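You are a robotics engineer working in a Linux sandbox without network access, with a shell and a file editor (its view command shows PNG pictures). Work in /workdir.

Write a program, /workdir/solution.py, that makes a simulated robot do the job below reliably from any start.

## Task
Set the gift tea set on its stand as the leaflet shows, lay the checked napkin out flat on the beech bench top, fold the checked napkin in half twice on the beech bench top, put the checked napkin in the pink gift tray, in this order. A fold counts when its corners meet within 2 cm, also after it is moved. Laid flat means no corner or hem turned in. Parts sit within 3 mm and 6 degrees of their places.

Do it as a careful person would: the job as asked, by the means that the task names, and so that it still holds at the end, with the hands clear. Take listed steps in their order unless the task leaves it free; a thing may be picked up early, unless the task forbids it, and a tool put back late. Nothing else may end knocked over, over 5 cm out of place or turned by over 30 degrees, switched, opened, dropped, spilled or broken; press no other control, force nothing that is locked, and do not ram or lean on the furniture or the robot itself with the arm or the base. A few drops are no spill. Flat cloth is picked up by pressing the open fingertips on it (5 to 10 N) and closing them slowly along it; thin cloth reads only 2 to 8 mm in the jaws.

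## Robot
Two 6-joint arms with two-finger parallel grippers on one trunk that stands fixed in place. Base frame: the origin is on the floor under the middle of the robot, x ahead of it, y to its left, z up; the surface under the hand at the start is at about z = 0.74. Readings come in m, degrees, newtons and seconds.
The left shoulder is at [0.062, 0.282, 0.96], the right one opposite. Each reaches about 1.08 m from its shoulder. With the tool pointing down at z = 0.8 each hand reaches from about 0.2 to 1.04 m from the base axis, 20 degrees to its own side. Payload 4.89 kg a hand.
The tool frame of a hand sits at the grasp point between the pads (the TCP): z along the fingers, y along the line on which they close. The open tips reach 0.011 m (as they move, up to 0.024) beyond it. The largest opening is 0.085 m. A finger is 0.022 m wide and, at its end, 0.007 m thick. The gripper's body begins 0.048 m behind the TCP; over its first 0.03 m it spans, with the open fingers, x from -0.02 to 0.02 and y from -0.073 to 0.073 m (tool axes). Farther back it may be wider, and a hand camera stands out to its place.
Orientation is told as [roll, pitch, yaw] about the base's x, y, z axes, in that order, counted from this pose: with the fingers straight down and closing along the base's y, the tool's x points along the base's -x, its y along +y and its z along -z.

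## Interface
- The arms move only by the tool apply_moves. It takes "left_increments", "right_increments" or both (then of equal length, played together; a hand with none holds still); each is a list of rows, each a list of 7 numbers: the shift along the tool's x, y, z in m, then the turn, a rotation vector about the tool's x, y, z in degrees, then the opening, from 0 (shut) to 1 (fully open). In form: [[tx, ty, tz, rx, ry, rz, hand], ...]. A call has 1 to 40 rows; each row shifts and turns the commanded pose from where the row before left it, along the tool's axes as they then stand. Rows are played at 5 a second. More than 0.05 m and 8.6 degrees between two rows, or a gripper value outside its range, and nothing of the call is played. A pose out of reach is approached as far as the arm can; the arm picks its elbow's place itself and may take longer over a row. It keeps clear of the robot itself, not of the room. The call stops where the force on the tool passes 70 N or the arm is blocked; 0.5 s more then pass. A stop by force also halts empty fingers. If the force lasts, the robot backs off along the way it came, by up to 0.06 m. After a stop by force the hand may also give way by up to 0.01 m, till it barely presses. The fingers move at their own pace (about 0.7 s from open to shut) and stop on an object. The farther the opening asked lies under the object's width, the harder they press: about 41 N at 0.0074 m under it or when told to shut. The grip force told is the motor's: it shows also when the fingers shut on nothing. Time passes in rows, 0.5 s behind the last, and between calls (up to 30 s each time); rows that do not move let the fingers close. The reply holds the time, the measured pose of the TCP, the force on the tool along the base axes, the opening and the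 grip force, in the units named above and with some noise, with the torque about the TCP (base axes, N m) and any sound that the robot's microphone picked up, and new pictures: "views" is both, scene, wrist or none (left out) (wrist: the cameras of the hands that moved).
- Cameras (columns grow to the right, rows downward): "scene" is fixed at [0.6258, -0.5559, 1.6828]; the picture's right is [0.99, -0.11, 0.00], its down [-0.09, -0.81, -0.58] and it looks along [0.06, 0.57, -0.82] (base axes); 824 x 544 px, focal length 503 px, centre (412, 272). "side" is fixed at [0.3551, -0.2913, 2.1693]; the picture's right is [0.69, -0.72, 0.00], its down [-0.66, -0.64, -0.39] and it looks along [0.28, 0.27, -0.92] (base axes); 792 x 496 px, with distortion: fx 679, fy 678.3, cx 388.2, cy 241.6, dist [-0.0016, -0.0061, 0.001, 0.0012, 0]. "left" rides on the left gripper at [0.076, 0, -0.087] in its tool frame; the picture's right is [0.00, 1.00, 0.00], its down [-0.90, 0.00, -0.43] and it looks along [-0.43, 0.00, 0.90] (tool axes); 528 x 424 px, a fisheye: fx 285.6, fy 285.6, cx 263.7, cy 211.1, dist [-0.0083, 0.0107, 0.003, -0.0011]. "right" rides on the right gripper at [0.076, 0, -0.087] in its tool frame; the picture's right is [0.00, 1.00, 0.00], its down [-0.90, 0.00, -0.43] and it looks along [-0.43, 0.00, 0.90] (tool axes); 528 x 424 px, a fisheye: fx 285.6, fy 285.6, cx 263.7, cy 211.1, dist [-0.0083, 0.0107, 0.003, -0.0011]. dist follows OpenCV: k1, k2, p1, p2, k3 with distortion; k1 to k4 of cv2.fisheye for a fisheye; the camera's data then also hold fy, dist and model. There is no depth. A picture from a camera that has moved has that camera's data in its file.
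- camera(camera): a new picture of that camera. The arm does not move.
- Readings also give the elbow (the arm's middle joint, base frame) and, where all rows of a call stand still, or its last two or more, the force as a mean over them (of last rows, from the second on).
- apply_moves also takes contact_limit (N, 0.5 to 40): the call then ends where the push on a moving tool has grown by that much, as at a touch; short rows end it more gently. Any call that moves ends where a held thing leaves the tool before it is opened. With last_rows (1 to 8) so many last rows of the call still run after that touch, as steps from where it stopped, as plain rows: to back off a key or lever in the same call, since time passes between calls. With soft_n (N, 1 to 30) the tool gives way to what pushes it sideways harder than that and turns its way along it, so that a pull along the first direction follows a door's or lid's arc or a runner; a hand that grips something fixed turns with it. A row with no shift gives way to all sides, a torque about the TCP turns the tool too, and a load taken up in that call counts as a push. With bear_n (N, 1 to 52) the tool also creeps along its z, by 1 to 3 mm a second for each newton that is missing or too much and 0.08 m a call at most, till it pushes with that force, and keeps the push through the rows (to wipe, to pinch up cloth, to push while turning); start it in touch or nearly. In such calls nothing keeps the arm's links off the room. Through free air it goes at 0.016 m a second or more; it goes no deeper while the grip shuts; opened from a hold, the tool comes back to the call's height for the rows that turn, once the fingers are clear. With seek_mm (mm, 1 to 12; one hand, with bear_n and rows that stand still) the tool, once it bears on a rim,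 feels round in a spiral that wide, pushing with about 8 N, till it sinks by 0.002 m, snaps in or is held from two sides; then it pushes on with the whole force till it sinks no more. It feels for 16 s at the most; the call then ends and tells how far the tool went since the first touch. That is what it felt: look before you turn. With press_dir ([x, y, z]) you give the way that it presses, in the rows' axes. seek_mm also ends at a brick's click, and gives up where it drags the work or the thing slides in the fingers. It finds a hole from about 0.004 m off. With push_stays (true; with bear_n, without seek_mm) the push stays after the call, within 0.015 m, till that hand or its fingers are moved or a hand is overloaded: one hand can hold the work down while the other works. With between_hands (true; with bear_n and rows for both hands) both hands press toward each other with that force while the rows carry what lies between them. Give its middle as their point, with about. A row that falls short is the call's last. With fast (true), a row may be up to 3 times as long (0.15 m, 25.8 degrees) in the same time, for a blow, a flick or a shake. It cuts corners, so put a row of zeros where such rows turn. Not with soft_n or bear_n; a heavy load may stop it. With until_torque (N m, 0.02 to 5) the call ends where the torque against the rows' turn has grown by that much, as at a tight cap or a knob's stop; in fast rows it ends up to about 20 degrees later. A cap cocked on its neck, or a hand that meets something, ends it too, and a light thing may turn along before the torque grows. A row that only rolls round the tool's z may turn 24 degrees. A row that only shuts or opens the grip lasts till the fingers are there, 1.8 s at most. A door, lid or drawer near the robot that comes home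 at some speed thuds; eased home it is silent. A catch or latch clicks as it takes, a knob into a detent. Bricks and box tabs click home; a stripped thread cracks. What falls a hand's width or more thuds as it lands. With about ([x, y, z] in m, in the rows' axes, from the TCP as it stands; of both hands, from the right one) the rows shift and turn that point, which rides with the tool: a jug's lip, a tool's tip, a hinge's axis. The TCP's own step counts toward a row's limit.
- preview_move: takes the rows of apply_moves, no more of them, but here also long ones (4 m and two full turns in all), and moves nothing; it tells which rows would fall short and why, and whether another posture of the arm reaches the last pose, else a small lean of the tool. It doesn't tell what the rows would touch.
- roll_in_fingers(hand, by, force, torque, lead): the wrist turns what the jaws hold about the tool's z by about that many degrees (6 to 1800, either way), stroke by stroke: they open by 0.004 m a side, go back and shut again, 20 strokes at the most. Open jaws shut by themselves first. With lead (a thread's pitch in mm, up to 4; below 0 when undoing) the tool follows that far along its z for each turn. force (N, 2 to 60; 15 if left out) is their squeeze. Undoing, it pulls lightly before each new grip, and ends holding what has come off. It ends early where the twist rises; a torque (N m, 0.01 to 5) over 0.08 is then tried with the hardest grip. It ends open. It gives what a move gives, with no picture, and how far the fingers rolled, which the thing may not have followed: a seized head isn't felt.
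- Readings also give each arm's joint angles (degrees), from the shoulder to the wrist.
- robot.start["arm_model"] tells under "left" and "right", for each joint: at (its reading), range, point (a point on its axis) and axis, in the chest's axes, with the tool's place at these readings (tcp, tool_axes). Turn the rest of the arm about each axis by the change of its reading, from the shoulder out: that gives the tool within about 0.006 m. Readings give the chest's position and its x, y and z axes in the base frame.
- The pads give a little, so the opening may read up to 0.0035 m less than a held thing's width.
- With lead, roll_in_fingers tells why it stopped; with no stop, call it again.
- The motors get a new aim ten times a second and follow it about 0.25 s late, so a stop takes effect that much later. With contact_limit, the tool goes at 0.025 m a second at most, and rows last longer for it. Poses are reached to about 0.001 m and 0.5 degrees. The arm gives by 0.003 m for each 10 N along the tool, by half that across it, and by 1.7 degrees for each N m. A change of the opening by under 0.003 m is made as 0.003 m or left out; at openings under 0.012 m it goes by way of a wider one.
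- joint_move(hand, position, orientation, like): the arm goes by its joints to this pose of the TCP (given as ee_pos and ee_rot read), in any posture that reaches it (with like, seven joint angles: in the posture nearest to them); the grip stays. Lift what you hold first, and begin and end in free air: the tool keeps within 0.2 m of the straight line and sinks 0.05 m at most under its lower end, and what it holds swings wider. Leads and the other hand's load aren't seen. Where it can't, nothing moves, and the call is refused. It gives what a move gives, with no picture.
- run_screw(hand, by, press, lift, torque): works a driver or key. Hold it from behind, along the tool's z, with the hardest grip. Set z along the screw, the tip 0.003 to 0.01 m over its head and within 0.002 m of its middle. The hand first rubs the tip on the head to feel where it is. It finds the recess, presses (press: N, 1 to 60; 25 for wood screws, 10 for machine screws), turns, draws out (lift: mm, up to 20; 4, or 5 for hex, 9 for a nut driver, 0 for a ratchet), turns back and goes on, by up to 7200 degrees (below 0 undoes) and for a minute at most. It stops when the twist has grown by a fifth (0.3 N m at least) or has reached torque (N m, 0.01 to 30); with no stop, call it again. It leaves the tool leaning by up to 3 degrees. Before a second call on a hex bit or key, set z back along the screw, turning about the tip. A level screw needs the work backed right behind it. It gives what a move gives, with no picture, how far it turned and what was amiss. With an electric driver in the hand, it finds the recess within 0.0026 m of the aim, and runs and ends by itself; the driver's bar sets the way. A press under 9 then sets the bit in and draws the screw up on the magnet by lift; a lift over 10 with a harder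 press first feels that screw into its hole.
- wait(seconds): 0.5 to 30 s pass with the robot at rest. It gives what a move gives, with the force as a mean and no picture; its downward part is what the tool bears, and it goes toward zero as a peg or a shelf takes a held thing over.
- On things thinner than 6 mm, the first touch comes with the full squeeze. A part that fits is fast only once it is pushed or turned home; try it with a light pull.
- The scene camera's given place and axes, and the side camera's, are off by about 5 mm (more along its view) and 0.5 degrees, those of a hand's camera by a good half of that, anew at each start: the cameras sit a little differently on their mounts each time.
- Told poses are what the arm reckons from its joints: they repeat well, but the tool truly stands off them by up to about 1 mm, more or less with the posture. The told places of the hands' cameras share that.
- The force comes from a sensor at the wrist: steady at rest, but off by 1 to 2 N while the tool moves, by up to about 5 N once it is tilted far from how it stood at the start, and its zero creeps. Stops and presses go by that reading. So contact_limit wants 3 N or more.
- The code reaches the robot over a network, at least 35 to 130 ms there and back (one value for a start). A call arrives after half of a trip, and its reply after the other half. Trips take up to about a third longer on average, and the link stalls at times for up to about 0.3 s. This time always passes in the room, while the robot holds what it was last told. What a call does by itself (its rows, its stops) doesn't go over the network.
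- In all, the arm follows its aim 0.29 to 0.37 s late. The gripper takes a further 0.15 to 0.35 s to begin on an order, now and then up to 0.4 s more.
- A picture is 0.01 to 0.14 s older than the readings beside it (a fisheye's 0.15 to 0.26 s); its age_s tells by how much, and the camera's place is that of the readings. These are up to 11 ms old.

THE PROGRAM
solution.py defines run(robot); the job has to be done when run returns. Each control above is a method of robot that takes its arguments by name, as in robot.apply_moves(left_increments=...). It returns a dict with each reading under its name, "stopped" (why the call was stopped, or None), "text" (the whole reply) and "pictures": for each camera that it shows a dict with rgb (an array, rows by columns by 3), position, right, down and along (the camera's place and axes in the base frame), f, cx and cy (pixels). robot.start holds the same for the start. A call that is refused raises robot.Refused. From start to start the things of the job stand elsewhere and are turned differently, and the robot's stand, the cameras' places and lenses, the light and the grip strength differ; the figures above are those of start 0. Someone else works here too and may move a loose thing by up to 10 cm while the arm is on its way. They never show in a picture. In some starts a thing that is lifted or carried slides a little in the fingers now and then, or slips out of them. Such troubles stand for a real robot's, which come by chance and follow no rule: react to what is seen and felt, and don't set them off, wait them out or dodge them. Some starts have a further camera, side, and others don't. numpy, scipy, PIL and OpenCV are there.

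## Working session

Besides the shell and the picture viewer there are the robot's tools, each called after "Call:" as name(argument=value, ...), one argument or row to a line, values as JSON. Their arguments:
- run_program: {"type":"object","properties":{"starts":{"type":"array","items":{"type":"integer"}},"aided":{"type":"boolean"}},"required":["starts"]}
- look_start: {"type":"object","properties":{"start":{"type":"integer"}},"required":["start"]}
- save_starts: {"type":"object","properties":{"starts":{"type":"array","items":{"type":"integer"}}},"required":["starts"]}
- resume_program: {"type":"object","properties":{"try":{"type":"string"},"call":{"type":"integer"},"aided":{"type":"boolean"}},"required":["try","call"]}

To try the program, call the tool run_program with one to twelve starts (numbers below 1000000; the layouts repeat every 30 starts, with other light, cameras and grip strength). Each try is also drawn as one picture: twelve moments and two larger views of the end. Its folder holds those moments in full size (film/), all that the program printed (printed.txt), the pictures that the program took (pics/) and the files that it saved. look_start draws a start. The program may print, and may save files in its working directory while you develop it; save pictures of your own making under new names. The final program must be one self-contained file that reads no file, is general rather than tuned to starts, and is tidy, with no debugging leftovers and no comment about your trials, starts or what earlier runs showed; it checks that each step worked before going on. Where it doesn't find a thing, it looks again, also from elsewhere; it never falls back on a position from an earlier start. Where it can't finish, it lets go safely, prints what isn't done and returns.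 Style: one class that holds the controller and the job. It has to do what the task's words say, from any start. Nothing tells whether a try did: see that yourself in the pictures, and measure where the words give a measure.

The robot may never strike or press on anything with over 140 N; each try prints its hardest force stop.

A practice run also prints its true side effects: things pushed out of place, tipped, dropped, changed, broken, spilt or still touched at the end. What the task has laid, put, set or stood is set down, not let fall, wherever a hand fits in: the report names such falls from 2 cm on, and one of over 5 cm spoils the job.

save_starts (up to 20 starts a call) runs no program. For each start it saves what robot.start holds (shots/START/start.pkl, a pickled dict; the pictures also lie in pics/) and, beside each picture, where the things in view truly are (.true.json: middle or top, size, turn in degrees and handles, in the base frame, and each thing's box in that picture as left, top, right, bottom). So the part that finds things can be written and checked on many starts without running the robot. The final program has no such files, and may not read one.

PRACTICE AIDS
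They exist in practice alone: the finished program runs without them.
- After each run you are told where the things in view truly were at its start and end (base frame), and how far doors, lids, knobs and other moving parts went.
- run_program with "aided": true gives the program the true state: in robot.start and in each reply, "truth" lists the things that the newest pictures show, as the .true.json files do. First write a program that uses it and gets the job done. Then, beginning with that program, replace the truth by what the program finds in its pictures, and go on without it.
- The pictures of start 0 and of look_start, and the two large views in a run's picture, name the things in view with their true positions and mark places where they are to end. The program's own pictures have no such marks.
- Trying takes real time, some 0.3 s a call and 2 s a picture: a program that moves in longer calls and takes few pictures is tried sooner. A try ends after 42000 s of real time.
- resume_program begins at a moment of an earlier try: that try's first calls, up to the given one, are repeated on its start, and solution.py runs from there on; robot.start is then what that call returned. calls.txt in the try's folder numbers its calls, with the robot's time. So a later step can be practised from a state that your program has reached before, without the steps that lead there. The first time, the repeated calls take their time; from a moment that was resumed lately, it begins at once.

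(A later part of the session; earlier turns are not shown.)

```bash
cd /workdir && cat dev/tl.sh; grep -v -E " shot | preview " runs/077_start100/log.txt | cut -c1-230 | head -150
```

```text
# usage: sh dev/tl.sh RUN_startN [grep]  -> tea log without shots
grep -v " shot " /workdir/runs/$1/log.txt | grep -E "${2:-.}" | sed -E 's/  +/ /g; s/\[ /[/g; s/ \]/]/g; s/np.float(32|64)//g' | cut -d' ' -f2- | cut -c1-${3:-210}
56.5 #19 examine pot [0.09, 0.08, 0.11] at [581.5 313.7 776.8] tilt 0.3 yaw -0.9 ERR [-1.5 -0.3 -0.2] true tilt 0 yaw -1
56.5 #19 off 0 [-48.8155 105.3756   2.758 ] 85.83883792101061 0.25649763976904644
56.5 #19 plan pot 0.6 play 0.012 width 0.036 direct True tilts 0 0 rest 0 grip [0.    0.    0.044] [0. 1. 0.] end [0.475  0.2589 0.75  ]
64.5 #21 glimpse False 0.05 [0.055  0.7878 0.0133] [0. 0. 0.] at [581.5 314.4 776.2] tilt 0.0 yaw -0.9 ERR [-1.5  0.4 -0.8] true tilt 0 yaw -1
69.0 #23 feel False 0.5 [-0.4  0.   0.7]
71.9 #24 gripped 0.0353 18.2 [-0.1  0.1  1.1]
77.3 #27 glimpse True 0.05 [0.1186 0.03   0.0837] [ 0.035  -0.0294  0.0567] at [475.  254.6 790.8] tilt 0.1 yaw -86.8 ERR [-1.   0.6 -0.2] true tilt 0 yaw -87
77.3 #27 stand (0.9911504424778761, 113) (([0.4507, 0.2572, 0.74  ]), 273.2090261422852) [{'name': 'tea set stand', 'centre': [0.451, 0.258, 0.747], 'size': [0.2, 0.116, 0.014], 'yaw': -87.0, 'tilt': 0, 'foot_top_z': [0.74, 0.754]
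81.9 #30 feel True 0.7 [-0.6  0.6  1.2]
96.2 #39 examine pot [0.1, 0.09, 0.1] at [475.2 255.  774. ] tilt 0.5 yaw -87.3 ERR [-0.8  0.  -0. ] true tilt 0 yaw -87
96.2 #39 off 0 [-0.1939 -0.4925 -0.1861] 0.7367674404171554 0.49867014468687626
107.9 #45 examine lid [0.02, 0.02, 0.02] at [654.4 184.5 760.3] tilt 0.4 yaw 16.3 ERR [-0.6  0.5  1.3] true tilt 0 yaw -87
107.9 #45 off 1 [ 84.7823 174.9667 -40.6709] 0.41098388198237484 0.41098388198237484
107.9 #45 plan lid 5.3 play 0.012 width 0.023 direct True tilts 0 0 rest 0 grip [0.     0.     0.0311] [0. 1. 0.] end [0.4748 0.259  0.7868]
113.9 #47 glimpse False 0.01 [-0.3137  0.077  -0.1659] [0. 0. 0.] at [654.6 184.6 759.3] tilt 0.0 yaw 16.3 ERR [-0.4  0.6  0.3] true tilt 0 yaw -87
118.4 #49 feel False 0.0 [0.1 0.1 0.3]
121.3 #50 gripped 0.0221 19.4 [-0.3 -0.3  0.3]
127.9 #53 glimpse True 0.03 [ 0.139  -0.0763  0.1011] [-1.3599 -0.3498  0.1923] at [475.3 258.9 817.2] tilt 1.6 yaw -86.7 ERR [ 0.3 -0.1  0.2] true tilt 0 yaw 170
127.9 #53 stand (0.9919354838709677, 124) (([0.4509, 0.257 , 0.74  ]), 273.2416461684783) [{'name': 'tea set stand', 'centre': [0.451, 0.258, 0.747], 'size': [0.2, 0.116, 0.014], 'yaw': -87.0, 'tilt': 0, 'foot_top_z': [0.74, 0.754
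133.1 #56 feel True -0.2 [ 0.1 -0.2  0.7]
147.5 #65 examine lid [0.04, 0.05, 0.05] at [474.6 258.7 800. ] tilt 0.5 yaw -90.3 ERR [-0.4 -0.3  0. ] true tilt 0 yaw 170
147.5 #65 off 1 [-0.1706 -0.3332  0.2092] 0.4610274187710573 0.4610274187710573
156.7 #71 examine cup [0.05, 0.06, 0.07] at [538.9 201.7 758.2] tilt 39.2 yaw -60.5 ERR [-0.1 -0.3  1.2] true tilt 40 yaw -61
156.7 #71 off 2 [130.6769 122.7891  -1.6068] 50.45807101925719 39.1923344714136
156.7 #71 plan cup 3.7 play 0.012 width 0.022 direct True tilts 23 20 rest 0 grip [0.008  0.0046 0.0346] [-0.5    0.866  0.   ] end [0.4154 0.3271 0.75  ]
163.3 #73 glimpse False 0.04 [0.2235 0.0393 0.1127] [0. 0. 0.] at [538.8 201.8 757.7] tilt 39.2 yaw -60.5 ERR [-0.2 -0.2  0.7] true tilt 40 yaw -61
167.6 #75 feel False -0.1 [ 0.5 -0.3  1. ]
170.3 #76 gripped 0.0192 16.5 [0.7 0.1 1.7]
177.5 #79 glimpse True 0.08 [0.1209 0.1795 0.0741] [ 0.9009  1.283  -3.5226] at [415.5 326.3 779.7] tilt 1.1 yaw -83.2 ERR [-0.5 -0.7  0.7] true tilt 2 yaw -81
177.5 #79 stand (0.9919354838709677, 124) (([0.4509, 0.257 , 0.74  ]), 273.2416461684783) [{'name': 'tea set stand', 'centre': [0.451, 0.258, 0.747], 'size': [0.2, 0.116, 0.014], 'yaw': -87.0, 'tilt': 0, 'foot_top_z': [0.74, 0.754
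181.8 #82 feel True 2.2 [ 0.   0.9 -0.3]
196.2 #91 examine cup [0.07, 0.06, 0.05] at [415.  326.1 763. ] tilt 0.1 yaw -82.4 ERR [-1.  -0.9  2. ] true tilt 0 yaw -82
196.2 #91 off 2 [ 0.4575 -0.3277  0.1252] 4.445547225422699 0.1191516848097159
196.2 #91 plan cup 0.6 play 0.012 width 0.022 direct True tilts 0 0 rest 0 grip [0.     0.     0.0369] [0. 1. 0.] end [0.4151 0.3283 0.75  ]
205.6 #93 glimpse False 0.04 [-0.2855  0.333  -0.1507] [0. 0. 0.] at [415.4 325.9 761.8] tilt 0.0 yaw -82.4 ERR [-0.6 -1.1  0.8] true tilt 0 yaw -82
210.3 #95 feel False -0.1 [0.  0.  0.7]
213.0 #96 gripped 0.0204 20.8 [0.  0.  0.7]
215.6 #99 glimpse True 0.04 [ 0.3055 -0.0101  0.2033] [ 0.4533  0.6091 -0.1326] at [415.6 327.3 779.9] tilt 1.1 yaw -86.7 ERR [-0.4 -0.7 -0.1] true tilt 0 yaw -87
215.6 #99 stand (0.9745222929936306, 314) (([0.4506, 0.2582, 0.74  ]), 273.1962901925374) [{'name': 'tea set stand', 'centre': [0.451, 0.258, 0.747], 'size': [0.2, 0.116, 0.014], 'yaw': -87.0, 'tilt': 0, 'foot_top_z': [0.74, 0.754
220.2 #102 feel True 0.3 [ 0.4  0.1 -0.1]
234.9 #111 examine cup [0.09, 0.08, 0.07] at [414.9 326.1 762.7] tilt 0.7 yaw -87.4 ERR [-0.1 -0.9  1.7] true tilt 0 yaw -87
234.9 #111 off 2 [ 0.3341 -0.3051  0.2384] 0.8944825069501868 0.6565882512550956
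245.2 #117 examine cup [0.04, 0.06, 0.07] at [654.  352.1 765.7] tilt 0.4 yaw 74.6 ERR [0.  0.1 1.7] true tilt 0 yaw 75
245.2 #117 off 3 [-57.0262 239.3      3.1855] 161.44813585815837 0.40829234301122674
245.2 #117 plan cup 0.8 play 0.012 width 0.022 direct True tilts 10 10 rest 0 grip [-0.0028  0.      0.0367] [-0. -1.  0.] end [0.4179 0.2803 0.75  ]
252.6 #119 glimpse False 0.06 [-0.2643  0.1605 -0.1422] [0. 0. 0.] at [654.2 351.8 764.8] tilt 0.0 yaw 74.6 ERR [ 0.2 -0.2  0.8] true tilt 0 yaw 75
257.0 #121 feel False 0.3 [0.5 0.2 0. ]
259.7 #122 gripped 0.0204 21.0 [0.4 0.2 0. ]
269.9 #125 glimpse True 0.08 [0.7267 1.0676 0.4667] [-1.4143  0.4058 -0.3848] at [418.  276.7 779.2] tilt 1.3 yaw -86.5 ERR [-1.  -1.3  0.2] true tilt 0 yaw -86
269.9 #125 stand (1.0, 92) (([0.4494, 0.2587, 0.74  ]), 273.4069270330494) [{'name': 'tea set stand', 'centre': [0.451, 0.258, 0.747], 'size': [0.2, 0.116, 0.014], 'yaw': -87.0, 'tilt': 0, 'foot_top_z': [0.74, 0.754]}]
274.6 #128 feel True 0.3 [-0.1 -0.5  0.3]
289.2 #137 examine cup [0.05, 0.07, 0.06] at [417.1 279.  762.5] tilt 1.1 yaw -86.4 ERR [-0.9 -1.   1.5] true tilt 0 yaw -86
289.2 #137 off 3 [-0.171  -0.4029  0.3409] 1.224387076929046 1.141284067890611
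299.9 #143 examine cup [0.07, 0.06, 0.06] at [665.8 130.5 765.4] tilt 0.2 yaw 126.5 ERR [-1.2  0.5  1.4] true tilt 0 yaw 126
299.9 #143 off 4 [116.9422 240.4983   3.1321] 146.66905612383562 0.15423728578190224
299.9 #143 plan cup 0.8 play 0.012 width 0.022 direct True tilts 0 0 rest 0 grip [0.     0.     0.0369] [-0. -1.  0.] end [0.4202 0.2325 0.75  ]
308.7 #145 glimpse False 0.05 [-0.0349  0.3047 -0.0238] [0. 0. 0.] at [666.1 130.6 764.7] tilt 0.0 yaw 126.5 ERR [-0.9  0.6  0.7] true tilt 0 yaw 126
313.2 #147 feel False -0.4 [ 0.  -0.3  0.3]
316.2 #148 gripped 0.0204 21.5 [ 0.1 -0.5  0.3]
325.2 #151 glimpse True 0.1 [ 0.4296 -0.5049  0.3042] [-0.4856 -0.3327  0.0622] at [420.3 230.3 778.9] tilt 0.4 yaw -86.5 ERR [-0.7 -0.7 -0.1] true tilt 0 yaw -87
325.2 #151 stand (1.0, 67) (([0.4495, 0.2581, 0.74  ]), 273.29674129237816) [{'name': 'tea set stand', 'centre': [0.451, 0.258, 0.747], 'size': [0.2, 0.116, 0.014], 'yaw': -87.0, 'tilt': 0, 'foot_top_z': [0.74, 0.754]}]
330.0 #154 feel True -0.1 [ 0.7 -0.2  0.6]
344.8 #163 examine cup [0.07, 0.07, 0.06] at [419.6 230.8 762.7] tilt 0.6 yaw -86.3 ERR [-0.4 -0.2  1.7] true tilt 0 yaw -86
344.8 #163 off 4 [-0.0318 -0.5335  0.2214] 0.7157702397490489 0.578918895464035
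355.5 #169 examine cup [0.05, 0.03, 0.04] at [721.4 238.3 751.7] tilt 103.7 yaw 105.4 ERR [-0.6  0.3 -0.3] true tilt 104 yaw 105
355.5 #169 off 5 [-34.9563 290.2343   5.4593] 159.65835580831495 103.65456617421326
355.5 #169 plan cup 16.1 play 0.012 width 0.022 direct False tilts 16 65 rest 25 grip [-0.0141  0.0141  0.021 ] [-0.7071 -0.7071  0.    ] end [0.518  0.462  0.7455]
366.6 #171 glimpse False 0.12 [-0.2303  0.3283 -0.15  ] [0. 0. 0.] at [721.2 237.9 751.9] tilt 103.7 yaw 105.4 ERR [-0.8 -0.1 -0.1] true tilt 104 yaw 105
371.1 #173 feel False 0.1 [ 0.3 -0.1 -1. ]
374.2 #174 gripped 0.0204 20.1 [ 0.   0.  -0.8]
381.2 #177 glimpse True 0.05 [ 0.0692 -1.044   0.0989] [-1.8482 -1.447   1.2644] at [519.6 468.1 772.8] tilt 26.6 yaw 120.3 ERR [-0.4  0.1 -0.2] true tilt 25 yaw 122
381.2 #177 stand (0.9959839357429718, 249) (([0.4503, 0.2582, 0.74  ]), 273.23299676628454) [{'name': 'tea set stand', 'centre': [0.451, 0.258, 0.747], 'size': [0.2, 0.116, 0.014], 'yaw': -87.0, 'tilt': 0, 'foot_top_z': [0.74, 0.7
385.9 #180 feel True -0.3 [1.8 0.4 2. ]
392.1 #184 TROUBLE Trouble('the left hand fell short of its place')
394.7 #186 TROUBLE Trouble('a move was stopped: stopped in row 1 (left hand): the arm was blocked (forearm on something outside); the commanded pose is now the measured one')
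442.4 #206 TROUBLE Trouble('the stand is not where it was')
522.4 #241 examine cup [0.06, 0.05, 0.06] at [565.3 474.4 752.5] tilt 0.4 yaw 168.3 ERR [-0.7  0.4  1.5] true tilt 0 yaw 168
522.4 #241 off 5 [-258.76    161.1639   -9.8177] 110.14750642106249 0.3905156867838137
522.4 #241 plan cup 0.6 play 0.012 width 0.022 direct True tilts 0 0 rest 0 grip [0.     0.     0.0369] [0. 1. 0.] end [0.4455 0.1945 0.75  ]
534.5 #243 glimpse False 0.04 [-0.288   0.7907 -0.1621] [0. 0. 0.] at [564.9 473.8 751.8] tilt 0.0 yaw 168.3 ERR [-1.1 -0.2  0.8] true tilt 0 yaw 168
538.8 #245 feel False -0.1 [ 0.  -0.4  1.1]
541.3 #246 gripped 0.0204 21.2 [ 0.  -0.6  1. ]
555.6 #250 glimpse True 0.07 [0.3277 0.6572 0.2009] [0.0396 1.3979 0.4328] at [445.4 193.1 779.2] tilt 1.2 yaw -82.1 ERR [-0.6  0.1  0.2] true tilt 0 yaw -82
555.6 #250 stand (1.0, 94) (([0.4658, 0.2698, 0.74  ]), 278.7099098973749) [{'name': 'tea set stand', 'centre': [0.467, 0.27, 0.747], 'size': [0.2, 0.116, 0.014], 'yaw': -82.0, 'tilt': 0, 'foot_top_z': [0.74, 0.754]}]
559.9 #253 feel True 1.6 [ 0.2 -0.2  0.2]
573.9 #262 examine cup [0.08, 0.06, 0.06] at [445.5 192.5 762.8] tilt 0.5 yaw -81.2 ERR [-0.5 -0.5  1.8] true tilt 0 yaw -81
573.9 #262 off 5 [-0.2601 -0.0355  0.2079] 0.6043119604820347 0.5149437391665949
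583.1 #268 examine pot [1.0, 1.0, 1.0] at [505.9 273.9 758.2] tilt 30.6 yaw -85.4 ERR [-196.1   10.9   -2.8] true tilt 177 yaw -81
583.1 #268 examine cup [0.1, 0.1, 0.16] at [449.8 350.1 766.2] tilt 0.7 yaw -75.2 ERR [-1.2 -0.9  1.2] true tilt 0 yaw -75
583.1 #268 off 2 [-11.0529  27.1238   3.2493] 6.346537286098701 0.7114796525085457
583.1 #268 examine cup [0.09, 0.07, 0.05] at [415.4 293.8 766.1] tilt 1.0 yaw -171.1 ERR [-0.6 -0.2  1.1] true tilt 0 yaw -172
583.1 #268 off 3 [ -6.7607 -13.1842   3.3048] 89.6580641336712 0.9779484384268625
583.1 #268 examine cup [1.0, 1.0, 1.0] at [441.7 238.2 745.3] tilt 8.6 yaw -87.0 ERR [ -4.3  45.2 -15.7] true tilt 0 yaw -81
583.1 #268 examine cup [0.05, 0.05, 0.12] at [445.7 193.4 762.9] tilt 0.0 yaw -82.1 ERR [-0.3  0.4  1.9] true tilt 0 yaw -81
583.1 #268 off 5 [-0.5908  0.0184  0.1079] 0.6019903700054414 0.03766483593752594
600.3 #274 examine pot [0.83, 0.88, 0.97] at [460.2 351.3 689.2] tilt 164.2 yaw -169.1 ERR [-241.8   88.3  -71.8] true tilt 177 yaw -81
600.3 #274 TROUBLE Trouble('the pot is not where it was')
656.4 #296 examine pot [0.02, 0.04, 0.03] at [701.8 264.1 762.3] tilt 176.0 yaw -81.8 ERR [-0.2  1.1  1.3] true tilt 177 yaw -81
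656.4 #296 off 0 [ 35.4949 206.7589  34.8288] 177.29210255731724 175.95300390619923
656.4 #296 plan pot 18.8 play 0.012 width 0.037 direct False tilts 47 37 rest 93 grip [ 0.0037 -0.014  -0.0062] [-0.9659 -0.2588 -0.    ] end [0.618 0.262 0.759]
667.4 #298 glimpse False 0.06 [-0.8079  0.3078 -0.4806] [0. 0. 0.] at [702.8 264.3 761.3] tilt 176.0 yaw -81.8 ERR [0.8 1.3 0.3] true tilt 177 yaw -81
671.8 #300 feel False 0.4 [-0.6  1.  -2.1]
674.7 #301 gripped 0.0367 25.3 [-0.8  1.  -2.2]
680.3 #304 glimpse True 0.01 [ 0.4328 -0.7232  0.3475] [4.3445 1.4642 1.9814] at [630.5 241.4 775.7] tilt 94.4 yaw -141.5 ERR [-1.5  1.4  0.7] true tilt 95 yaw -138
680.3 #304 stand (1.0, 428) (([0.466 , 0.2703, 0.74  ]), 278.46934977628115) [{'name': 'tea set stand', 'centre': [0.467, 0.27, 0.747], 'size': [0.2, 0.116, 0.014], 'yaw': -82.0, 'tilt': 0, 'foot_top_z': [0.74, 0.754]}]
685.6 #307 feel True -0.1 [-0.2 -1.1  1.9]
699.6 #316 examine pot [0.11, 0.09, 0.12] at [631.4 241.6 759.7] tilt 93.2 yaw -133.7 ERR [-0.6  0.6  1.7] true tilt 93 yaw -134
699.6 #316 off 0 [ 31.56   123.9019   9.0046] 108.87884444991079 93.2056524378536
699.6 #316 plan pot 15.7 play 0.012 width 0.067 direct False tilts 46 50 rest 0 grip [ 0.0035 -0.0124  0.0422] [-0.9901  0.     -0.14  ] end [0.618  0.262  0.7397]
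708.0 #318 glimpse False 0.12 [-0.4083  0.5953 -0.2413] [0. 0. 0.] at [632.1 241.8 758.3] tilt 93.2 yaw -133.7 ERR [0.1 0.8 0.3] true tilt 93 yaw -134
712.5 #320 feel False 0.6 [ 0.4  1.1 -1.6]
715.4 #321 gripped 0.0679 23.3 [0.  1.1 1.5]
721.0 #324 glimpse True 0.14 [0.4812 0.4523 0.285 ] [-2.9672 -0.6986 -2.619 ] at [615.7 259.4 781. ] tilt 0.5 yaw -146.1 ERR [-0.3  0.4 -1. ] true tilt 1 yaw -150
721.0 #324 stand (1.0, 428) (([0.466 , 0.2703, 0.74  ]), 278.46934977628115) [{'name': 'tea set stand', 'centre': [0.467, 0.27, 0.747], 'size': [0.2, 0.116, 0.014], 'yaw': -82.0, 'tilt': 0, 'foot_top_z': [0.74, 0.754]}]
726.1 #327 feel True -0.2 [-1.2 -0.5  1.3]
740.9 #336 examine pot [0.12, 0.1, 0.09] at [614.2 260.1 763.7] tilt 0.0 yaw -154.1 ERR [ 0.2  0.1 -0.3] true tilt 0 yaw -154
740.9 #336 off 0 [ 30.731  124.4483 -10.2942] 72.58958384470856 0.025412143001445738
740.9 #336 plan pot 0.6 play 0.012 width 0.036 direct True tilts 0 0 rest 0 grip [0.    0.    0.044] [0. 1. 0.] end [0.4902 0.2739 0.75  ]
751.7 #338 glimpse False 0.1 [0.0569 0.5321 0.021 ] [0. 0. 0.] at [614.4 259.6 763.2] tilt 0.0 yaw -154.1 ERR [ 0.4 -0.4 -0.8] true tilt 0 yaw -154
756.1 #340 feel False -0.1 [0.2 0.7 0.4]
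758.9 #341 gripped 0.0353 18.5 [0.4 0.4 0.3]
764.1 #344 glimpse True 0.05 [0.3003 0.0059 0.2151] [-0.055  -0.0129  0.1464] at [490.4 270.6 791.1] tilt 0.3 yaw -81.2 ERR [-0.6  0.6 -0.9] true tilt 0 yaw -81
764.1 #344 stand (0.9886363636363636, 88) (([0.4664, 0.2701, 0.74  ]), 278.47128543172465) [{'name': 'tea set stand', 'centre': [0.467, 0.27, 0.747], 'size': [0.2, 0.116, 0.014], 'yaw': -82.0, 'tilt': 0, 'foot_top_z': [0.74, 0.754
769.0 #347 feel True -0.4 [-0.2 -0.2  0.3]
783.7 #356 examine pot [0.09, 0.09, 0.1] at [490.8 269.3 773.8] tilt 0.4 yaw -81.6 ERR [-0.2  0.3 -0.2] true tilt 0 yaw -82
783.7 #356 off 0 [ 0.2405 -0.6778 -0.2071] 0.44052643202604974 0.411982082786589
795.7 #362 examine lid [0.04, 0.02, 0.03] at [850.   53.2 750. ] tilt 115.6 yaw 149.0 ERR [-1.   0.2  1. ] true tilt 114 yaw -121
795.7 #362 off 1 [268.7512 311.8005 -32.1969] 115.58318712121037 115.58318712121037
795.7 #362 plan lid 27.3 play 0.012 width 0.023 direct False tilts 5 5 rest 116 grip [-0.0166  0.0044 -0.0006] [-0.2588 -0.9659  0.    ] end [0.618  0.262  0.7546]
803.0 #364 glimpse False 0.03 [-0.1246 -0.0502 -0.064 ] [0. 0. 0.] at [849.9  53.3 749. ] tilt 115.6 yaw 149.0 ERR [-1.1  0.3  0. ] true tilt 114 yaw -121
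807.5 #366 feel False 0.0 [0.  0.  0.4]
810.4 #367 gripped 0.0221 20.3 [-0.3  0.1  0.4]
817.4 #370 glimpse True 0.02 [-1.8714  0.4379  3.479 ] [ 0.1236 -1.5293  2.1697] at [624.  270.2 763.6] tilt 117.0 yaw -152.2 ERR [-1.  -1.8 -3.4] true tilt 113 yaw -58
817.4 #370 stand (0.996969696969697, 330) (([0.4664, 0.2701, 0.74  ]), 278.55405538466067) [{'name': 'tea set stand', 'centre': [0.467, 0.27, 0.747], 'size': [0.2, 0.116, 0.014], 'yaw': -82.0, 'tilt': 0, 'foot_top_z': [0.74, 0.754
822.8 #373 feel False -3.1 [-0.3  0.1  2.9]
837.7 #381 examine lid [0.05, 0.03, 0.02] at [625.9 274.2 749.7] tilt 119.3 yaw -149.5 ERR [-1.1  0.2  1.7] true tilt 121 yaw -62
837.7 #381 off 1 [ 27.6278 126.6639 -31.9188] 119.30301754589166 119.30301754589166
837.7 #381 plan lid 13.9 play 0.012 width 0.023 direct False tilts 29 35 rest 55 grip [-0.0192  0.0051  0.0093] [-0.2588 -0.9659 -0.    ] end [0.618  0.262  0.7455]
845.9 #383 glimpse False 0.04 [0.0916 0.179  0.0434] [0. 0. 0.] at [626.  274.1 748.4] tilt 119.3 yaw -149.5 ERR [-1.   0.1  0.4] true tilt 121 yaw -62
850.4 #385 feel False -0.4 [-0.6  0.3 -0.9]
853.3 #386 gripped 0.0221 19.7 [-0.7  0.1 -0.8]
857.9 #389 glimpse True 0.02 [0.4186 0.9555 0.2682] [ 5.1046 -0.1405 -1.6806] at [625.8 269.7 770.4] tilt 55.1 yaw 76.8 ERR [-0.2 -0.3 -0.6] true tilt 57 yaw -13
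857.9 #389 stand (0.996969696969697, 330) (([0.4664, 0.2701, 0.74  ]), 278.55405538466067) [{'name': 'tea set stand', 'centre': [0.467, 0.27, 0.747], 'size': [0.2, 0.116, 0.014], 'yaw': -82.0, 'tilt': 0, 'foot_top_z': [0.74, 0.754
863.0 #392 feel True -0.8 [1.1 0.1 2.6]
879.5 #401 examine lid [0.03, 0.02, 0.03] at [623.9 269.1 753.1] tilt 53.3 yaw 80.0 ERR [-1.1  0.1  1.1] true tilt 54 yaw -13
879.5 #401 off 1 [ 30.6219 123.6295 -41.3997] 53.31070787064479 53.31070787064479
879.5 #401 plan lid 7.1 play 0.012 width 0.023 direct True tilts 43 10 rest 0 grip [-0.0075  0.002   0.0301] [ 0.2588  0.9659 -0.    ] end [0.49   0.2734 0.7868]
885.6 #403 glimpse False 0.03 [-0.4247  0.1117 -0.2419] [0. 0. 0.] at [624.1 269.5 753.1] tilt 53.3 yaw 80.0 ERR [-0.9  0.5  1.1] true tilt 54 yaw -13
889.9 #405 feel False -0.2 [-0.8  0.5 -1.3]
892.6 #406 gripped 0.0221 17.7 [-1.2  0.6 -1.2]
```

```bash
cd /workdir && cat src/d_tea.py
```

```text
    # ------------------------------------------------------------------ seeing the tea set

    def fit_stand(self, pictures):
        """Fits the stand to the edges of its top and of its free seats, if enough of them are in view."""
        ways = np.array([heading(a) for a in range(0, 360, 15)])
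        points = [level(seat) + radius * ways for seat, radius in zip(SEATS, SEAT_RADII)]
        outward = [-ways] * len(SEATS)
        for way, half, length in zip(ways[::6], STAND[:2] * 2, STAND[1::-1] * 2):
            points.append((half - 0.0005) * way + np.linspace(-0.9, 0.9, 20)[:, None] * length * np.cross(UP, way))
            outward.append(np.tile(way, (20, 1)))
        points, outward = np.vstack(points) + STAND[2] * UP, np.vstack(outward)
        steps, place = np.arange(-0.007, 0.0071, 0.00025), np.array([*self.stand[0][:2], self.stand[1]])
        for _ in range(3):
            axes, found = turn(UP, place[2]), []
            lines = level(place, BENCH) + (points[:, None] + steps[:, None] * outward[:, None]) @ axes.T
            for picture in pictures:
                u, v = project(picture, lines).astype(np.float32).transpose(2, 0, 1)
                colours = cv2.remap(picture["rgb"], u, v, cv2.INTER_LINEAR)
                drop = -gaussian_filter1d(colours[..., 2], 2, order=1) / (colours[:, :8, 2].mean(1, keepdims=True) + 1)
                peaks = (drop > 0.018) & (drop >= np.roll(drop, 1, 1)) & (drop >= np.roll(drop, -1, 1))
                plain = cv2.remap(picture["seen"], u, v, cv2.INTER_NEAREST).all(1) & (np.abs(marks(colours, 0.1)).max(1) < 0.4)
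                plain &= np.linalg.norm(lines[:, 0] - picture["position"], axis=1) < 0.26
                found += [(i, lines[i, peaks[i].argmax()] if peaks[i].any() else lines[i, 0]) for i in np.flatnonzero(plain)]
            if len(found) < 45:
                return
            index, edges = (np.array(column) for column in zip(*found))

            def offsets(place):
                return 1000 * (((edges - level(place, BENCH)) @ turn(UP, place[2]) - points[index]) * outward[index]).sum(1)

            place = least_squares(offsets, place, loss="cauchy", f_scale=0.7, x_scale=[0.001, 0.001, 0.5]).x
        self.share = np.mean(np.abs(offsets(place)) < 1.5), len(found)
        if np.mean(np.abs(offsets(place)) < 2.5) < 0.6:
            raise Trouble("the stand is not where it was")
        self.stand = (level(place, BENCH), place[2])

    def see_stand(self):
        """Close pictures of the stand, which is looked for anew if it is not where it was."""
        for shift in SHIFTS:
            self.park("right")
            pictures = self.look_round(self.stand[0], 0.21)
            with contextlib.suppress(Trouble):
                self.fit_stand(pictures)
                return pictures
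            self.stand = self.find_stand(self.overview(shift)) or self.stand
        raise Trouble("the stand was not found")

    def take_stock(self, pictures):
        """Finds the loose parts of the tea set in these pictures of the bench, then fits each anew among the others."""
        cell, self.loose, spots = 0.003, [], []
        low, high = (self.front - 0.01, self.right_edge), (self.front + 0.55, self.right_edge + 1.25)
        image, seen, places = self.plan_view(pictures, low, high, cell, BENCH + 0.022)
        coloured = seen & (np.abs(marks(image, 0.5)) > 0.5) & (self.leaflet_gap(places) > 0.01)
        coloured &= box_gap(places, self.tray, TRAY) > 0.01
        while len(self.loose) < 8:
            for part in self.parts():
                coloured &= np.linalg.norm((places - middle_of(*part))[..., :2], axis=-1) > RADIUS[part[0]] + 0.006
            share = cv2.GaussianBlur(coloured.astype(np.float32), (0, 0), 0.012 / cell)
            if share.max() < 0.15:
                break
            spot = places[np.unravel_index(share.argmax(), share.shape)]
            coloured &= np.linalg.norm(places - spot, axis=-1) > 0.02
            spots += [spot] * self.identify(pictures, spot)
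        for spot in spots:
            self.loose.pop(0)
            self.identify(pictures, spot)

    def identify(self, pictures, spot):
        """Adds the part that best explains the pictures at this spot to the loose ones. False if none does."""
        views = sorted((window(picture, spot, 0.06, 0.0015, self.parts()) for picture in pictures), key=lambda view: -view["span"])
        views, fits = [view for view in views if view["seen"].mean() > 0.4][:3], []
        for middle in [centred(views, spot), *(spot + 0.012 * (UP + heading(a)) for a in range(0, 360, 72))] if views else []:
            fits += [(kind, *search(views, kind, middle)) for kind in SHAPES]
            kind, pose, _ = min(fits, key=lambda fit: fit[2])
            doubts = [mismatch(view, kind, pose) for view in views[:2]]
            if np.mean(doubts) < 0.28:
                break
        if not fits or min(doubts) > 0.7:
            return False
        self.loose.append((kind, pose))
        return True

    def stand_frame(self):
        return self.stand[0], turn(UP, self.stand[1])

    def parts(self):
        """The parts whose places are known, other than the one being worked on."""
        return self.loose + [(ORDER[slot], joined(self.stand_frame(), pose)) for slot, pose in self.placed.items()]

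    def place_of(self, slot):
        """The pose at which the leaflet shows this part."""
        p = self.placed[0][0] + LID_HEIGHT * UP if ORDER[slot] == "lid" else level(SEATS[max(0, slot - 1)], SEAT_FLOOR)
        return joined(self.stand_frame(), (p, np.eye(3)))

    def off_place(self, slot, pose):
        """How far a part is from its place, as a share of what the task allows."""
        p, axes = within(self.place_of(slot), pose)
        twist = angle(axes[:, 2], UP) if ORDER[slot] == "lid" else np.degrees(Rotation.from_matrix(axes).magnitude())
        self.log("off", slot, p * 1000, twist, angle(axes[:, 2], UP))
        return max(np.hypot(*p[:2]) / 0.003, abs(p[2]) / 0.006, twist / 6)

    def look_round(self, target, distance=0.18):
        """Close pictures of a point from three sides."""
        sides = [(75, 100, 50, 125), (180, 155, 205), (285, 260, 310, 235)]
        if self.pose("left")[1][1, 0] < 0:
            sides.reverse()
        pictures = [self.look(["left"], target, distance, bearings, (25, 12)) for bearings in sides]
        return [picture for picture in pictures if picture]

    def examine(self, pictures, kind, pose):
        """The exact pose of a part that is thought to be near this pose, or None if it is not there."""
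        middle = middle_of(kind, pose)
        views = [window(picture, middle, RADIUS[kind] + 0.015, 0.001, self.parts()) for picture in pictures]
        pose = min(refine(views, kind, pose, 1.5), search(views, kind, centred(views, middle)), key=lambda fit: fit[1])[0]
        views = [window(picture, middle_of(kind, pose), RADIUS[kind] + 0.004, 0.0005, self.parts()) for picture in pictures]
        pose = refine(views, kind, pose, 1.0)[0]
        self.log("examine", kind, [round(mismatch(view, kind, pose), 2) for view in views], self.told(kind, pose))
        if len(views) < 2 or np.mean([mismatch(view, kind, pose) for view in views]) > 0.35:
            return None
        balls = balls_of(kind, pose)
        low = (balls[:, 2] - balls[:, 3]).min() - BENCH
        floors = (0, SEAT_FLOOR if box_gap(pose[0], self.stand, STAND) < 0.003 else BOARD[2], BOARD[2] - LID_HOLE * (kind == "lid"))
        rise = min((floor - low for floor in floors), key=abs)
        return pose[0] + rise * (abs(rise) < 0.002) * UP, pose[1]

    def glimpse(self, picture, kind, pose, held):
        """The pose of a part right before or in the fingers, from one picture; None if it is not there."""
        view = window(picture, middle_of(kind, pose), RADIUS[kind] + 0.008, 0.0005, self.parts())
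        *sideways, along = np.hstack([view["axes"].T, np.zeros((3, 3))])
        freedom = np.vstack([sideways, np.eye(6)[3:] if held else np.zeros((0, 6))])
        found, error = refine([view], kind, refine([view], kind, pose, 2.5, freedom)[0], 1.0, freedom)
        if held:
            slid, less = refine([view], kind, found, 1.0, np.vstack([freedom, along]))
            found = slid if less < 0.7 * error else found
        self.log("glimpse", held, round(mismatch(view, kind, found), 2), 1000 * (middle_of(kind, found) - middle_of(kind, pose)) @ picture["tool"][1],
                 Rotation.from_matrix(found[1] @ pose[1].T).as_rotvec(degrees=True) @ picture["tool"][1], self.told(kind, found))
        return found if mismatch(view, kind, found) < 0.4 else None

    # ------------------------------------------------------------------ moving the tea set

    def floor_gap(self, points):
        """Distance of the points from the bench and the flat things on it."""
        boxes = ((self.stand, STAND, self.play / 6), (self.board, BOARD, self.play / 3), (self.tray, TRAY, 0.008))
        gaps = [box_gap(points, place, np.add(size, (doubt, doubt, 0))) for place, size, doubt in boxes]
        return np.min([points[..., 2] - BENCH, self.leaflet_gap(points), *gaps], 0)

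    def cramped(self, p, axes, width):
        """The cost of working the jaws at these tool poses; infinite where they would touch something."""
        cost, fit = np.full(len(p), np.inf), np.flatnonzero(axes[:, 2, 2] < -0.3)
        for spacing in (0.1, 0.006):
            points = np.vstack([gripper_points((width + play) / JAWS, spacing) for play in (0, self.play)])
            margin = np.clip((tip_reach(width / JAWS) - points[:, 2] - 0.005) / 5, 0, 0.007)
            floor = (self.floor_gap(p[fit, None] + points @ axes[fit].transpose(0, 2, 1)) - margin).min(1, initial=1.0)
            fit, floor = fit[floor > 0], floor[floor > 0]
        balls = self.obstacles()
        shut, wide, cloth = (gripper_gap(some[np.linalg.norm(some[:, :3] - p[0], axis=1) < 0.17], p[fit], axes[fit], (width + play) / JAWS)
                             for some, play in ((balls, 0), (balls, self.play), (self.heap, self.play)))
        price = (np.degrees(np.arccos(-axes[fit, 2, 2].clip(-1, 1))) / 32) ** 2 + np.maximum(0, 0.003 - floor) / 0.003
        price += np.maximum(0, 0.01 - wide) / 0.003 + np.clip(-cloth / 0.003, 0, 4)
        cost[fit] = np.where((shut > -0.0005) & (wide > 0.0025), price, np.inf)
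        return cost

    def obstacles(self):
        return np.vstack([np.zeros(4), *(balls_of(*part) for part in self.parts())])

    def free_spot(self, near):
        """A bare place on the bench for setting a part down in between."""
        x, y = np.meshgrid(self.front + np.arange(0.1, 0.35, 0.02), self.right_edge + np.arange(0.4, 1.1, 0.02))
        spots = np.column_stack([x.ravel(), y.ravel(), np.full(x.size, BENCH)])
        things = np.vstack([self.heap, self.obstacles()])[:, :3]
        room = np.min([box_gap(spots, *box) for box in ((self.stand, STAND), (self.board, BOARD), (self.tray, TRAY))]
                      + [np.linalg.norm(spots[:, None] - things, axis=-1).min(1), self.leaflet_gap(spots) - 0.05], 0)
        return spots[np.argmax(np.minimum(room, 0.09) - 0.03 * np.linalg.norm(spots - near, axis=1) - 0.05 * np.abs(spots[:, 0] - 0.52))]

    def awkward(self, kind, pose):
        """For a lying part, the share of the ways to take it from its top that the arm cannot go."""
        if pose[1][2, 2] > 0.65:
            return 0.0
        top = bearing_of(pose[1][:, 2])
        ways = [tool(heading(top + roll), heading(top + aside), 45) for aside in (-25, 25) for roll in (0, 90, 180, 270)]
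        return np.mean([not self.free({"left": (middle_of(kind, pose) - 0.055 * axes[:, 2], axes)}) for axes in ways])

    def rests(self, kind, pose):
        """Poses at a free spot from which a part settles more nearly upright: for each lean all its turns, and its cost."""
        spot = self.free_spot(pose[0])
        (tilt, side), way = LYING[kind], bearing_of(pose[1][2])
        leans = [(np.eye(3), 4), (pose[1], 26)]
        leans += [(turn(heading(way + aside - 90), lean), 4 + lean / 7) for lean in RIGHTING[kind] for aside in (-30, 0, 30)]
        leans += [(turn(heading(up - 90), tilt), 9 if angle(pose[1][2], UP) > tilt + 20 else 17) for up in ((side, -side) if side else (way,))]
        for axes, price in leans:
            balls = balls_of(kind, (np.zeros(3), axes))
            ends = [(spot - (balls[:, 2] - balls[:, 3]).min() * UP, turn(UP, yaw) @ axes) for yaw in range(0, 360, 30)]
            yield sorted(ends, key=lambda end: 20 * self.awkward(kind, end) - np.trace(pose[1].T @ end[1])), price

    def carry_way(self, kind, grip, width, start, end):
        """The two tool poses between which a part is carried, as low as is safe; None if there is no way."""
        start, end = joined(start, grip), joined(end, grip)
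        held, points = within(grip, (np.zeros(3), np.eye(3))), gripper_points((width + self.play) / JAWS, 0.02)
        others = self.obstacles()
        if not all(self.free({"left": (p - back * axes[:, 2], axes)}) for p, axes in (start, end) for back in (0, 0.035)):
            return None
        for lift in (0.02, 0.035, 0.05, 0.07, 0.1):
            heights = [middle_of(kind, joined(pose, held))[2] for pose in (start, end)]
            over = [(p + (max(heights) + lift - z) * UP, axes) for (p, axes), z in zip((start, end), heights)]
            for p, axes in between("left", *over, np.linspace(0, 1, 25)):
                balls = balls_of(kind, joined((p, axes), held))
                gaps = np.linalg.norm(balls[:, None, :3] - others[:, :3], axis=-1) - balls[:, 3:] - others[:, 3]
                if min(gaps.min(), (self.floor_gap(balls[:, :3]) - balls[:, 3]).min(), self.floor_gap(p + points @ axes.T).min(),
                       gripper_gap(np.vstack([others, self.heap]), p[None], axes[None], (width + self.play) / JAWS)[0]) < 0.008:
                    break
            else:
                return over if self.passable([{"left": pose} for pose in (start, start, *over, end)]) else None
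        return None

    def carries(self, kind, pose, goal):
        """Grips (tool pose in the part's axes, width) and the poses to which they could take a part, best first."""
        holds = []
        for width, p, axes, cost in grips(kind):
            taken = joined(pose, (p, axes))
            cost = cost + self.cramped(*taken, width)
            for where, how in self.failed:
                alike = np.abs((taken[1] * how).sum(1)).min(1) > 0.93
                cost += 5 * (alike & (np.linalg.norm(taken[0] - where, axis=1) < 0.012))
            fit = [i for i in np.flatnonzero(cost < cost.min() + 12) if reach("left", taken[0][i], taken[1][i])]
            holds += [(width, p[fit], axes[fit], cost[fit])] * bool(fit)
        for rests, limit in (([], 6), (self.rests(kind, pose), np.inf)):
            options = []
            for (width, p, axes, cost), (ends, price) in itertools.product(holds, [([goal], 0), *rests]):
                total = cost + price + self.cramped(*joined(ends[0], (p, axes)), width)
                options += [(total[i], (p[i], axes[i]), width, ends) for i in np.argsort(total)[:80] if total[i] < limit]
            for _, grip, width, ends in sorted(options, key=lambda option: option[0]):
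                self.total = _
                yield from ((grip, width, end) for end in ends)

    def plan_carry(self, kind, pose, goal):
        """The best grip with a free way; where there is none, the fingers do with less play."""
        for self.play in (PLAY, PLAY / 2):
            for grip, width, end in itertools.islice(self.carries(kind, pose, goal), 1500):
                (p, axes), (p1, axes1) = joined(pose, grip), joined(end, grip)
                over = self.cramped(p1[None], axes1[None], width)[0] < np.inf and self.carry_way(kind, grip, width, pose, end)
                if over and self.route({"left": (p - 0.035 * axes[:, 2], axes)}):
                    self.log("plan", kind, round(self.total, 1), "play", self.play, "width", round(width, 3), "direct", end is goal, "tilts", round(angle(axes[:, 2], -UP)),
                             round(angle(axes1[:, 2], -UP)), "rest", round(angle(end[1][:, 2], UP)), "grip", grip[0], grip[1][:, 1], "end", end[0])
                    return grip, width, over, end
        raise Trouble(f"no way to take the {kind}")

    def feel_way(self, p, axes, beyond=0.0):
        """Moves the left hand straight there, slowly at the end. Returns how far short it touched something."""
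        way = unit(p - self.pose("left")[0])
        touched = (self.go("left", self.to(p - 0.005 * way, axes), step=0.004, contact_limit=5)
                   or self.go("left", self.to(p + beyond * way), step=0.0008, contact_limit=3))
        short = (p - self.pose("left")[0]) @ way
        self.log("feel", touched, round(1000 * short, 1), self.force("left"))
        if touched:
            self.go("left", self.to(self.pose("left")[0] - 0.0005 * way))
        return short

    def take_part(self, kind, pose, grip, width):
        """Grips a part, if it is still there. Returns its pose."""
        p, axes = joined(pose, grip)
        self.travel({"left": (p - 0.035 * axes[:, 2], axes)}, (width + self.play) / JAWS)
        pose = self.glimpse(self.shoot("left"), kind, pose, False)
        if pose is None or np.linalg.norm(joined(pose, grip)[0] - p) > 0.004:
            raise Trouble(f"the {kind} has moved")
        if self.feel_way(*joined(pose, grip)) > 0.002:
            raise Trouble(f"the fingers met something on their way to the {kind}")
        self.go("left", self.to(opening=(width + 0.002) / JAWS, rows=3), self.to(opening=(width - 0.005) / JAWS, rows=2), self.to(rows=4))
        self.log("gripped", self.width("left"), self.reading["left_gripper_force"], self.force("left"))
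        if self.reading["left_gripper_force"] < 8 or abs(self.width("left") - width + 0.001) > 0.004:
            raise Trouble(f"the {kind} is not in the fingers as planned")
        return pose

    def carry(self, kind, pose, slot):
        """Takes a part to its place, or sets it down more nearly upright. Returns where it was left.

        The grip counts as failed until the part has been set down with it."""
        goal = self.place_of(slot)
        if angle(pose[1][:, 2], UP) < 3:
            pose = (pose[0], turn(UP, bearing_of(pose[1][:, 0])))
        grip, width, over, end = self.plan_carry(kind, pose, goal)
        direct = end is goal
        self.failed.append(joined(pose, grip))
        pose = self.take_part(kind, pose, grip, width)
        held = within(self.pose("left"), pose)
        p, axes = joined(end, grip)
        self.go("left", *(self.to(*pose) for pose in over), step=0.015, degrees=6)
        for _ in range(3):
            self.go("left", self.to(p + 0.018 * UP, axes), self.to(rows=2), step=0.01)
            picture = self.shoot("left")
            seen = self.glimpse(picture, kind, joined(self.pose("left"), held), True)
            if seen is None:
                raise Trouble(f"the {kind} has left the fingers")
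            if direct:
                self.fit_stand([picture])
                end = self.place_of(slot)
            self.log("stand", self.share, self.stand, self.truth.get("tea set stand"))
            held = within(self.pose("left"), seen)
            if kind == "lid":
                end = (end[0], Rotation.from_rotvec(swing(seen[1][:, 2], end[1][:, 2])).as_matrix() @ seen[1])
            p, axes = joined(end, within(held, (np.zeros(3), np.eye(3))))
            self.go("left", self.to(p + 0.012 * UP, axes), step=0.005)
            if self.feel_way(p, axes, 0.005) < 0.003:
                break
        self.go("left", self.to(opening=(width + 0.003) / JAWS, rows=2), self.to(rows=2), self.to(opening=(width + self.play) / JAWS, rows=2), self.to(rows=3))
        self.go("left", self.to(self.pose("left")[0] - 0.035 * axes[:, 2]), step=0.008)
        self.failed.pop()
        return end

    def set_part(self, slot):
        """Brings one part to its place, looking at it anew after every move."""
        kind, missed, lost = ORDER[slot], [], False
        for attempt in range(14):
            guess = goal = self.place_of(slot)
            try:
                if lost:
                    self.look_anew(SHIFTS[attempt % 3])
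                    lost = False
                spare = {i: np.linalg.norm(pose[0] - goal[0]) + sum(np.linalg.norm(pose[0] - p) < 0.015 for p in missed)
                         for i, (name, pose) in enumerate(self.loose) if name == kind}
                guess = self.loose.pop(min(spare, key=spare.get))[1] if spare else goal
                pictures = self.look_round(middle_of(kind, guess))
                if box_gap(guess[0], self.stand, STAND) < 0.02:
                    self.fit_stand(pictures)
                pose = self.examine(pictures, kind, guess)
                if pose is None:
                    missed.append(guess[0])
                    raise Trouble(f"the {kind} is not where it was")
                if self.off_place(slot, pose) < 0.45 + 0.035 * attempt:
                    self.placed[slot] = within(self.stand_frame(), pose)
                    return
                self.loose.append((kind, self.carry(kind, pose, slot)))
            except (Trouble, ValueError) as trouble:
                self.log("TROUBLE", repr(trouble))
                lost = True
                if np.linalg.norm(guess[0] - goal[0]) > 0.04:
                    missed.append(guess[0])
        raise Trouble(f"the {kind} could not be set in its place")

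    def look_anew(self, shift):
        """Empties the hand and finds the stand, the board and the loose parts again."""
        with contextlib.suppress(Trouble):
            self.let_go_part()
        self.park(*SIDE)
        self.see_stand()
        pictures = self.overview(shift)
        self.board = self.find_board(pictures) or self.board
        self.take_stock(pictures)
        self.park("right")

    def let_go_part(self):
        p, axes = self.pose("left")
        if self.reading["left_gripper_force"] > 8:
            self.go("left", self.to(level(p, BENCH)), step=0.002, contact_limit=3)
        self.go("left", self.to(opening=(self.width("left") + self.play) / JAWS, rows=3), self.to(rows=3))
        self.go("left", self.to(self.pose("left")[0] - 0.03 * axes[:, 2]), step=0.008)

    def check_tea(self):
        """Looks at the stand and keeps as placed only the parts that still sit in their places."""
        pictures = self.see_stand()
        for slot in sorted(self.placed):
            was = joined(self.stand_frame(), self.placed.pop(slot))
            if ORDER[slot] != "lid" or 0 in self.placed:
                pose = self.examine(pictures, ORDER[slot], was)
                if pose is not None and self.off_place(slot, pose) < 0.9:
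                    self.placed[slot] = within(self.stand_frame(), was)

    def set_tea(self):
        """Sets what is missing on the stand, in the leaflet's order, till a look finds every part in its place."""
        for _ in range(4):
            self.check_tea()
            if len(self.placed) == len(ORDER):
                return
            for slot in range(len(ORDER)):
                if slot not in self.placed:
                    self.set_part(slot)
        raise Trouble("the parts do not stay in their places")

    def begin_tea(self):
        self.take_stock(self.survey())
        self.set_tea()
```

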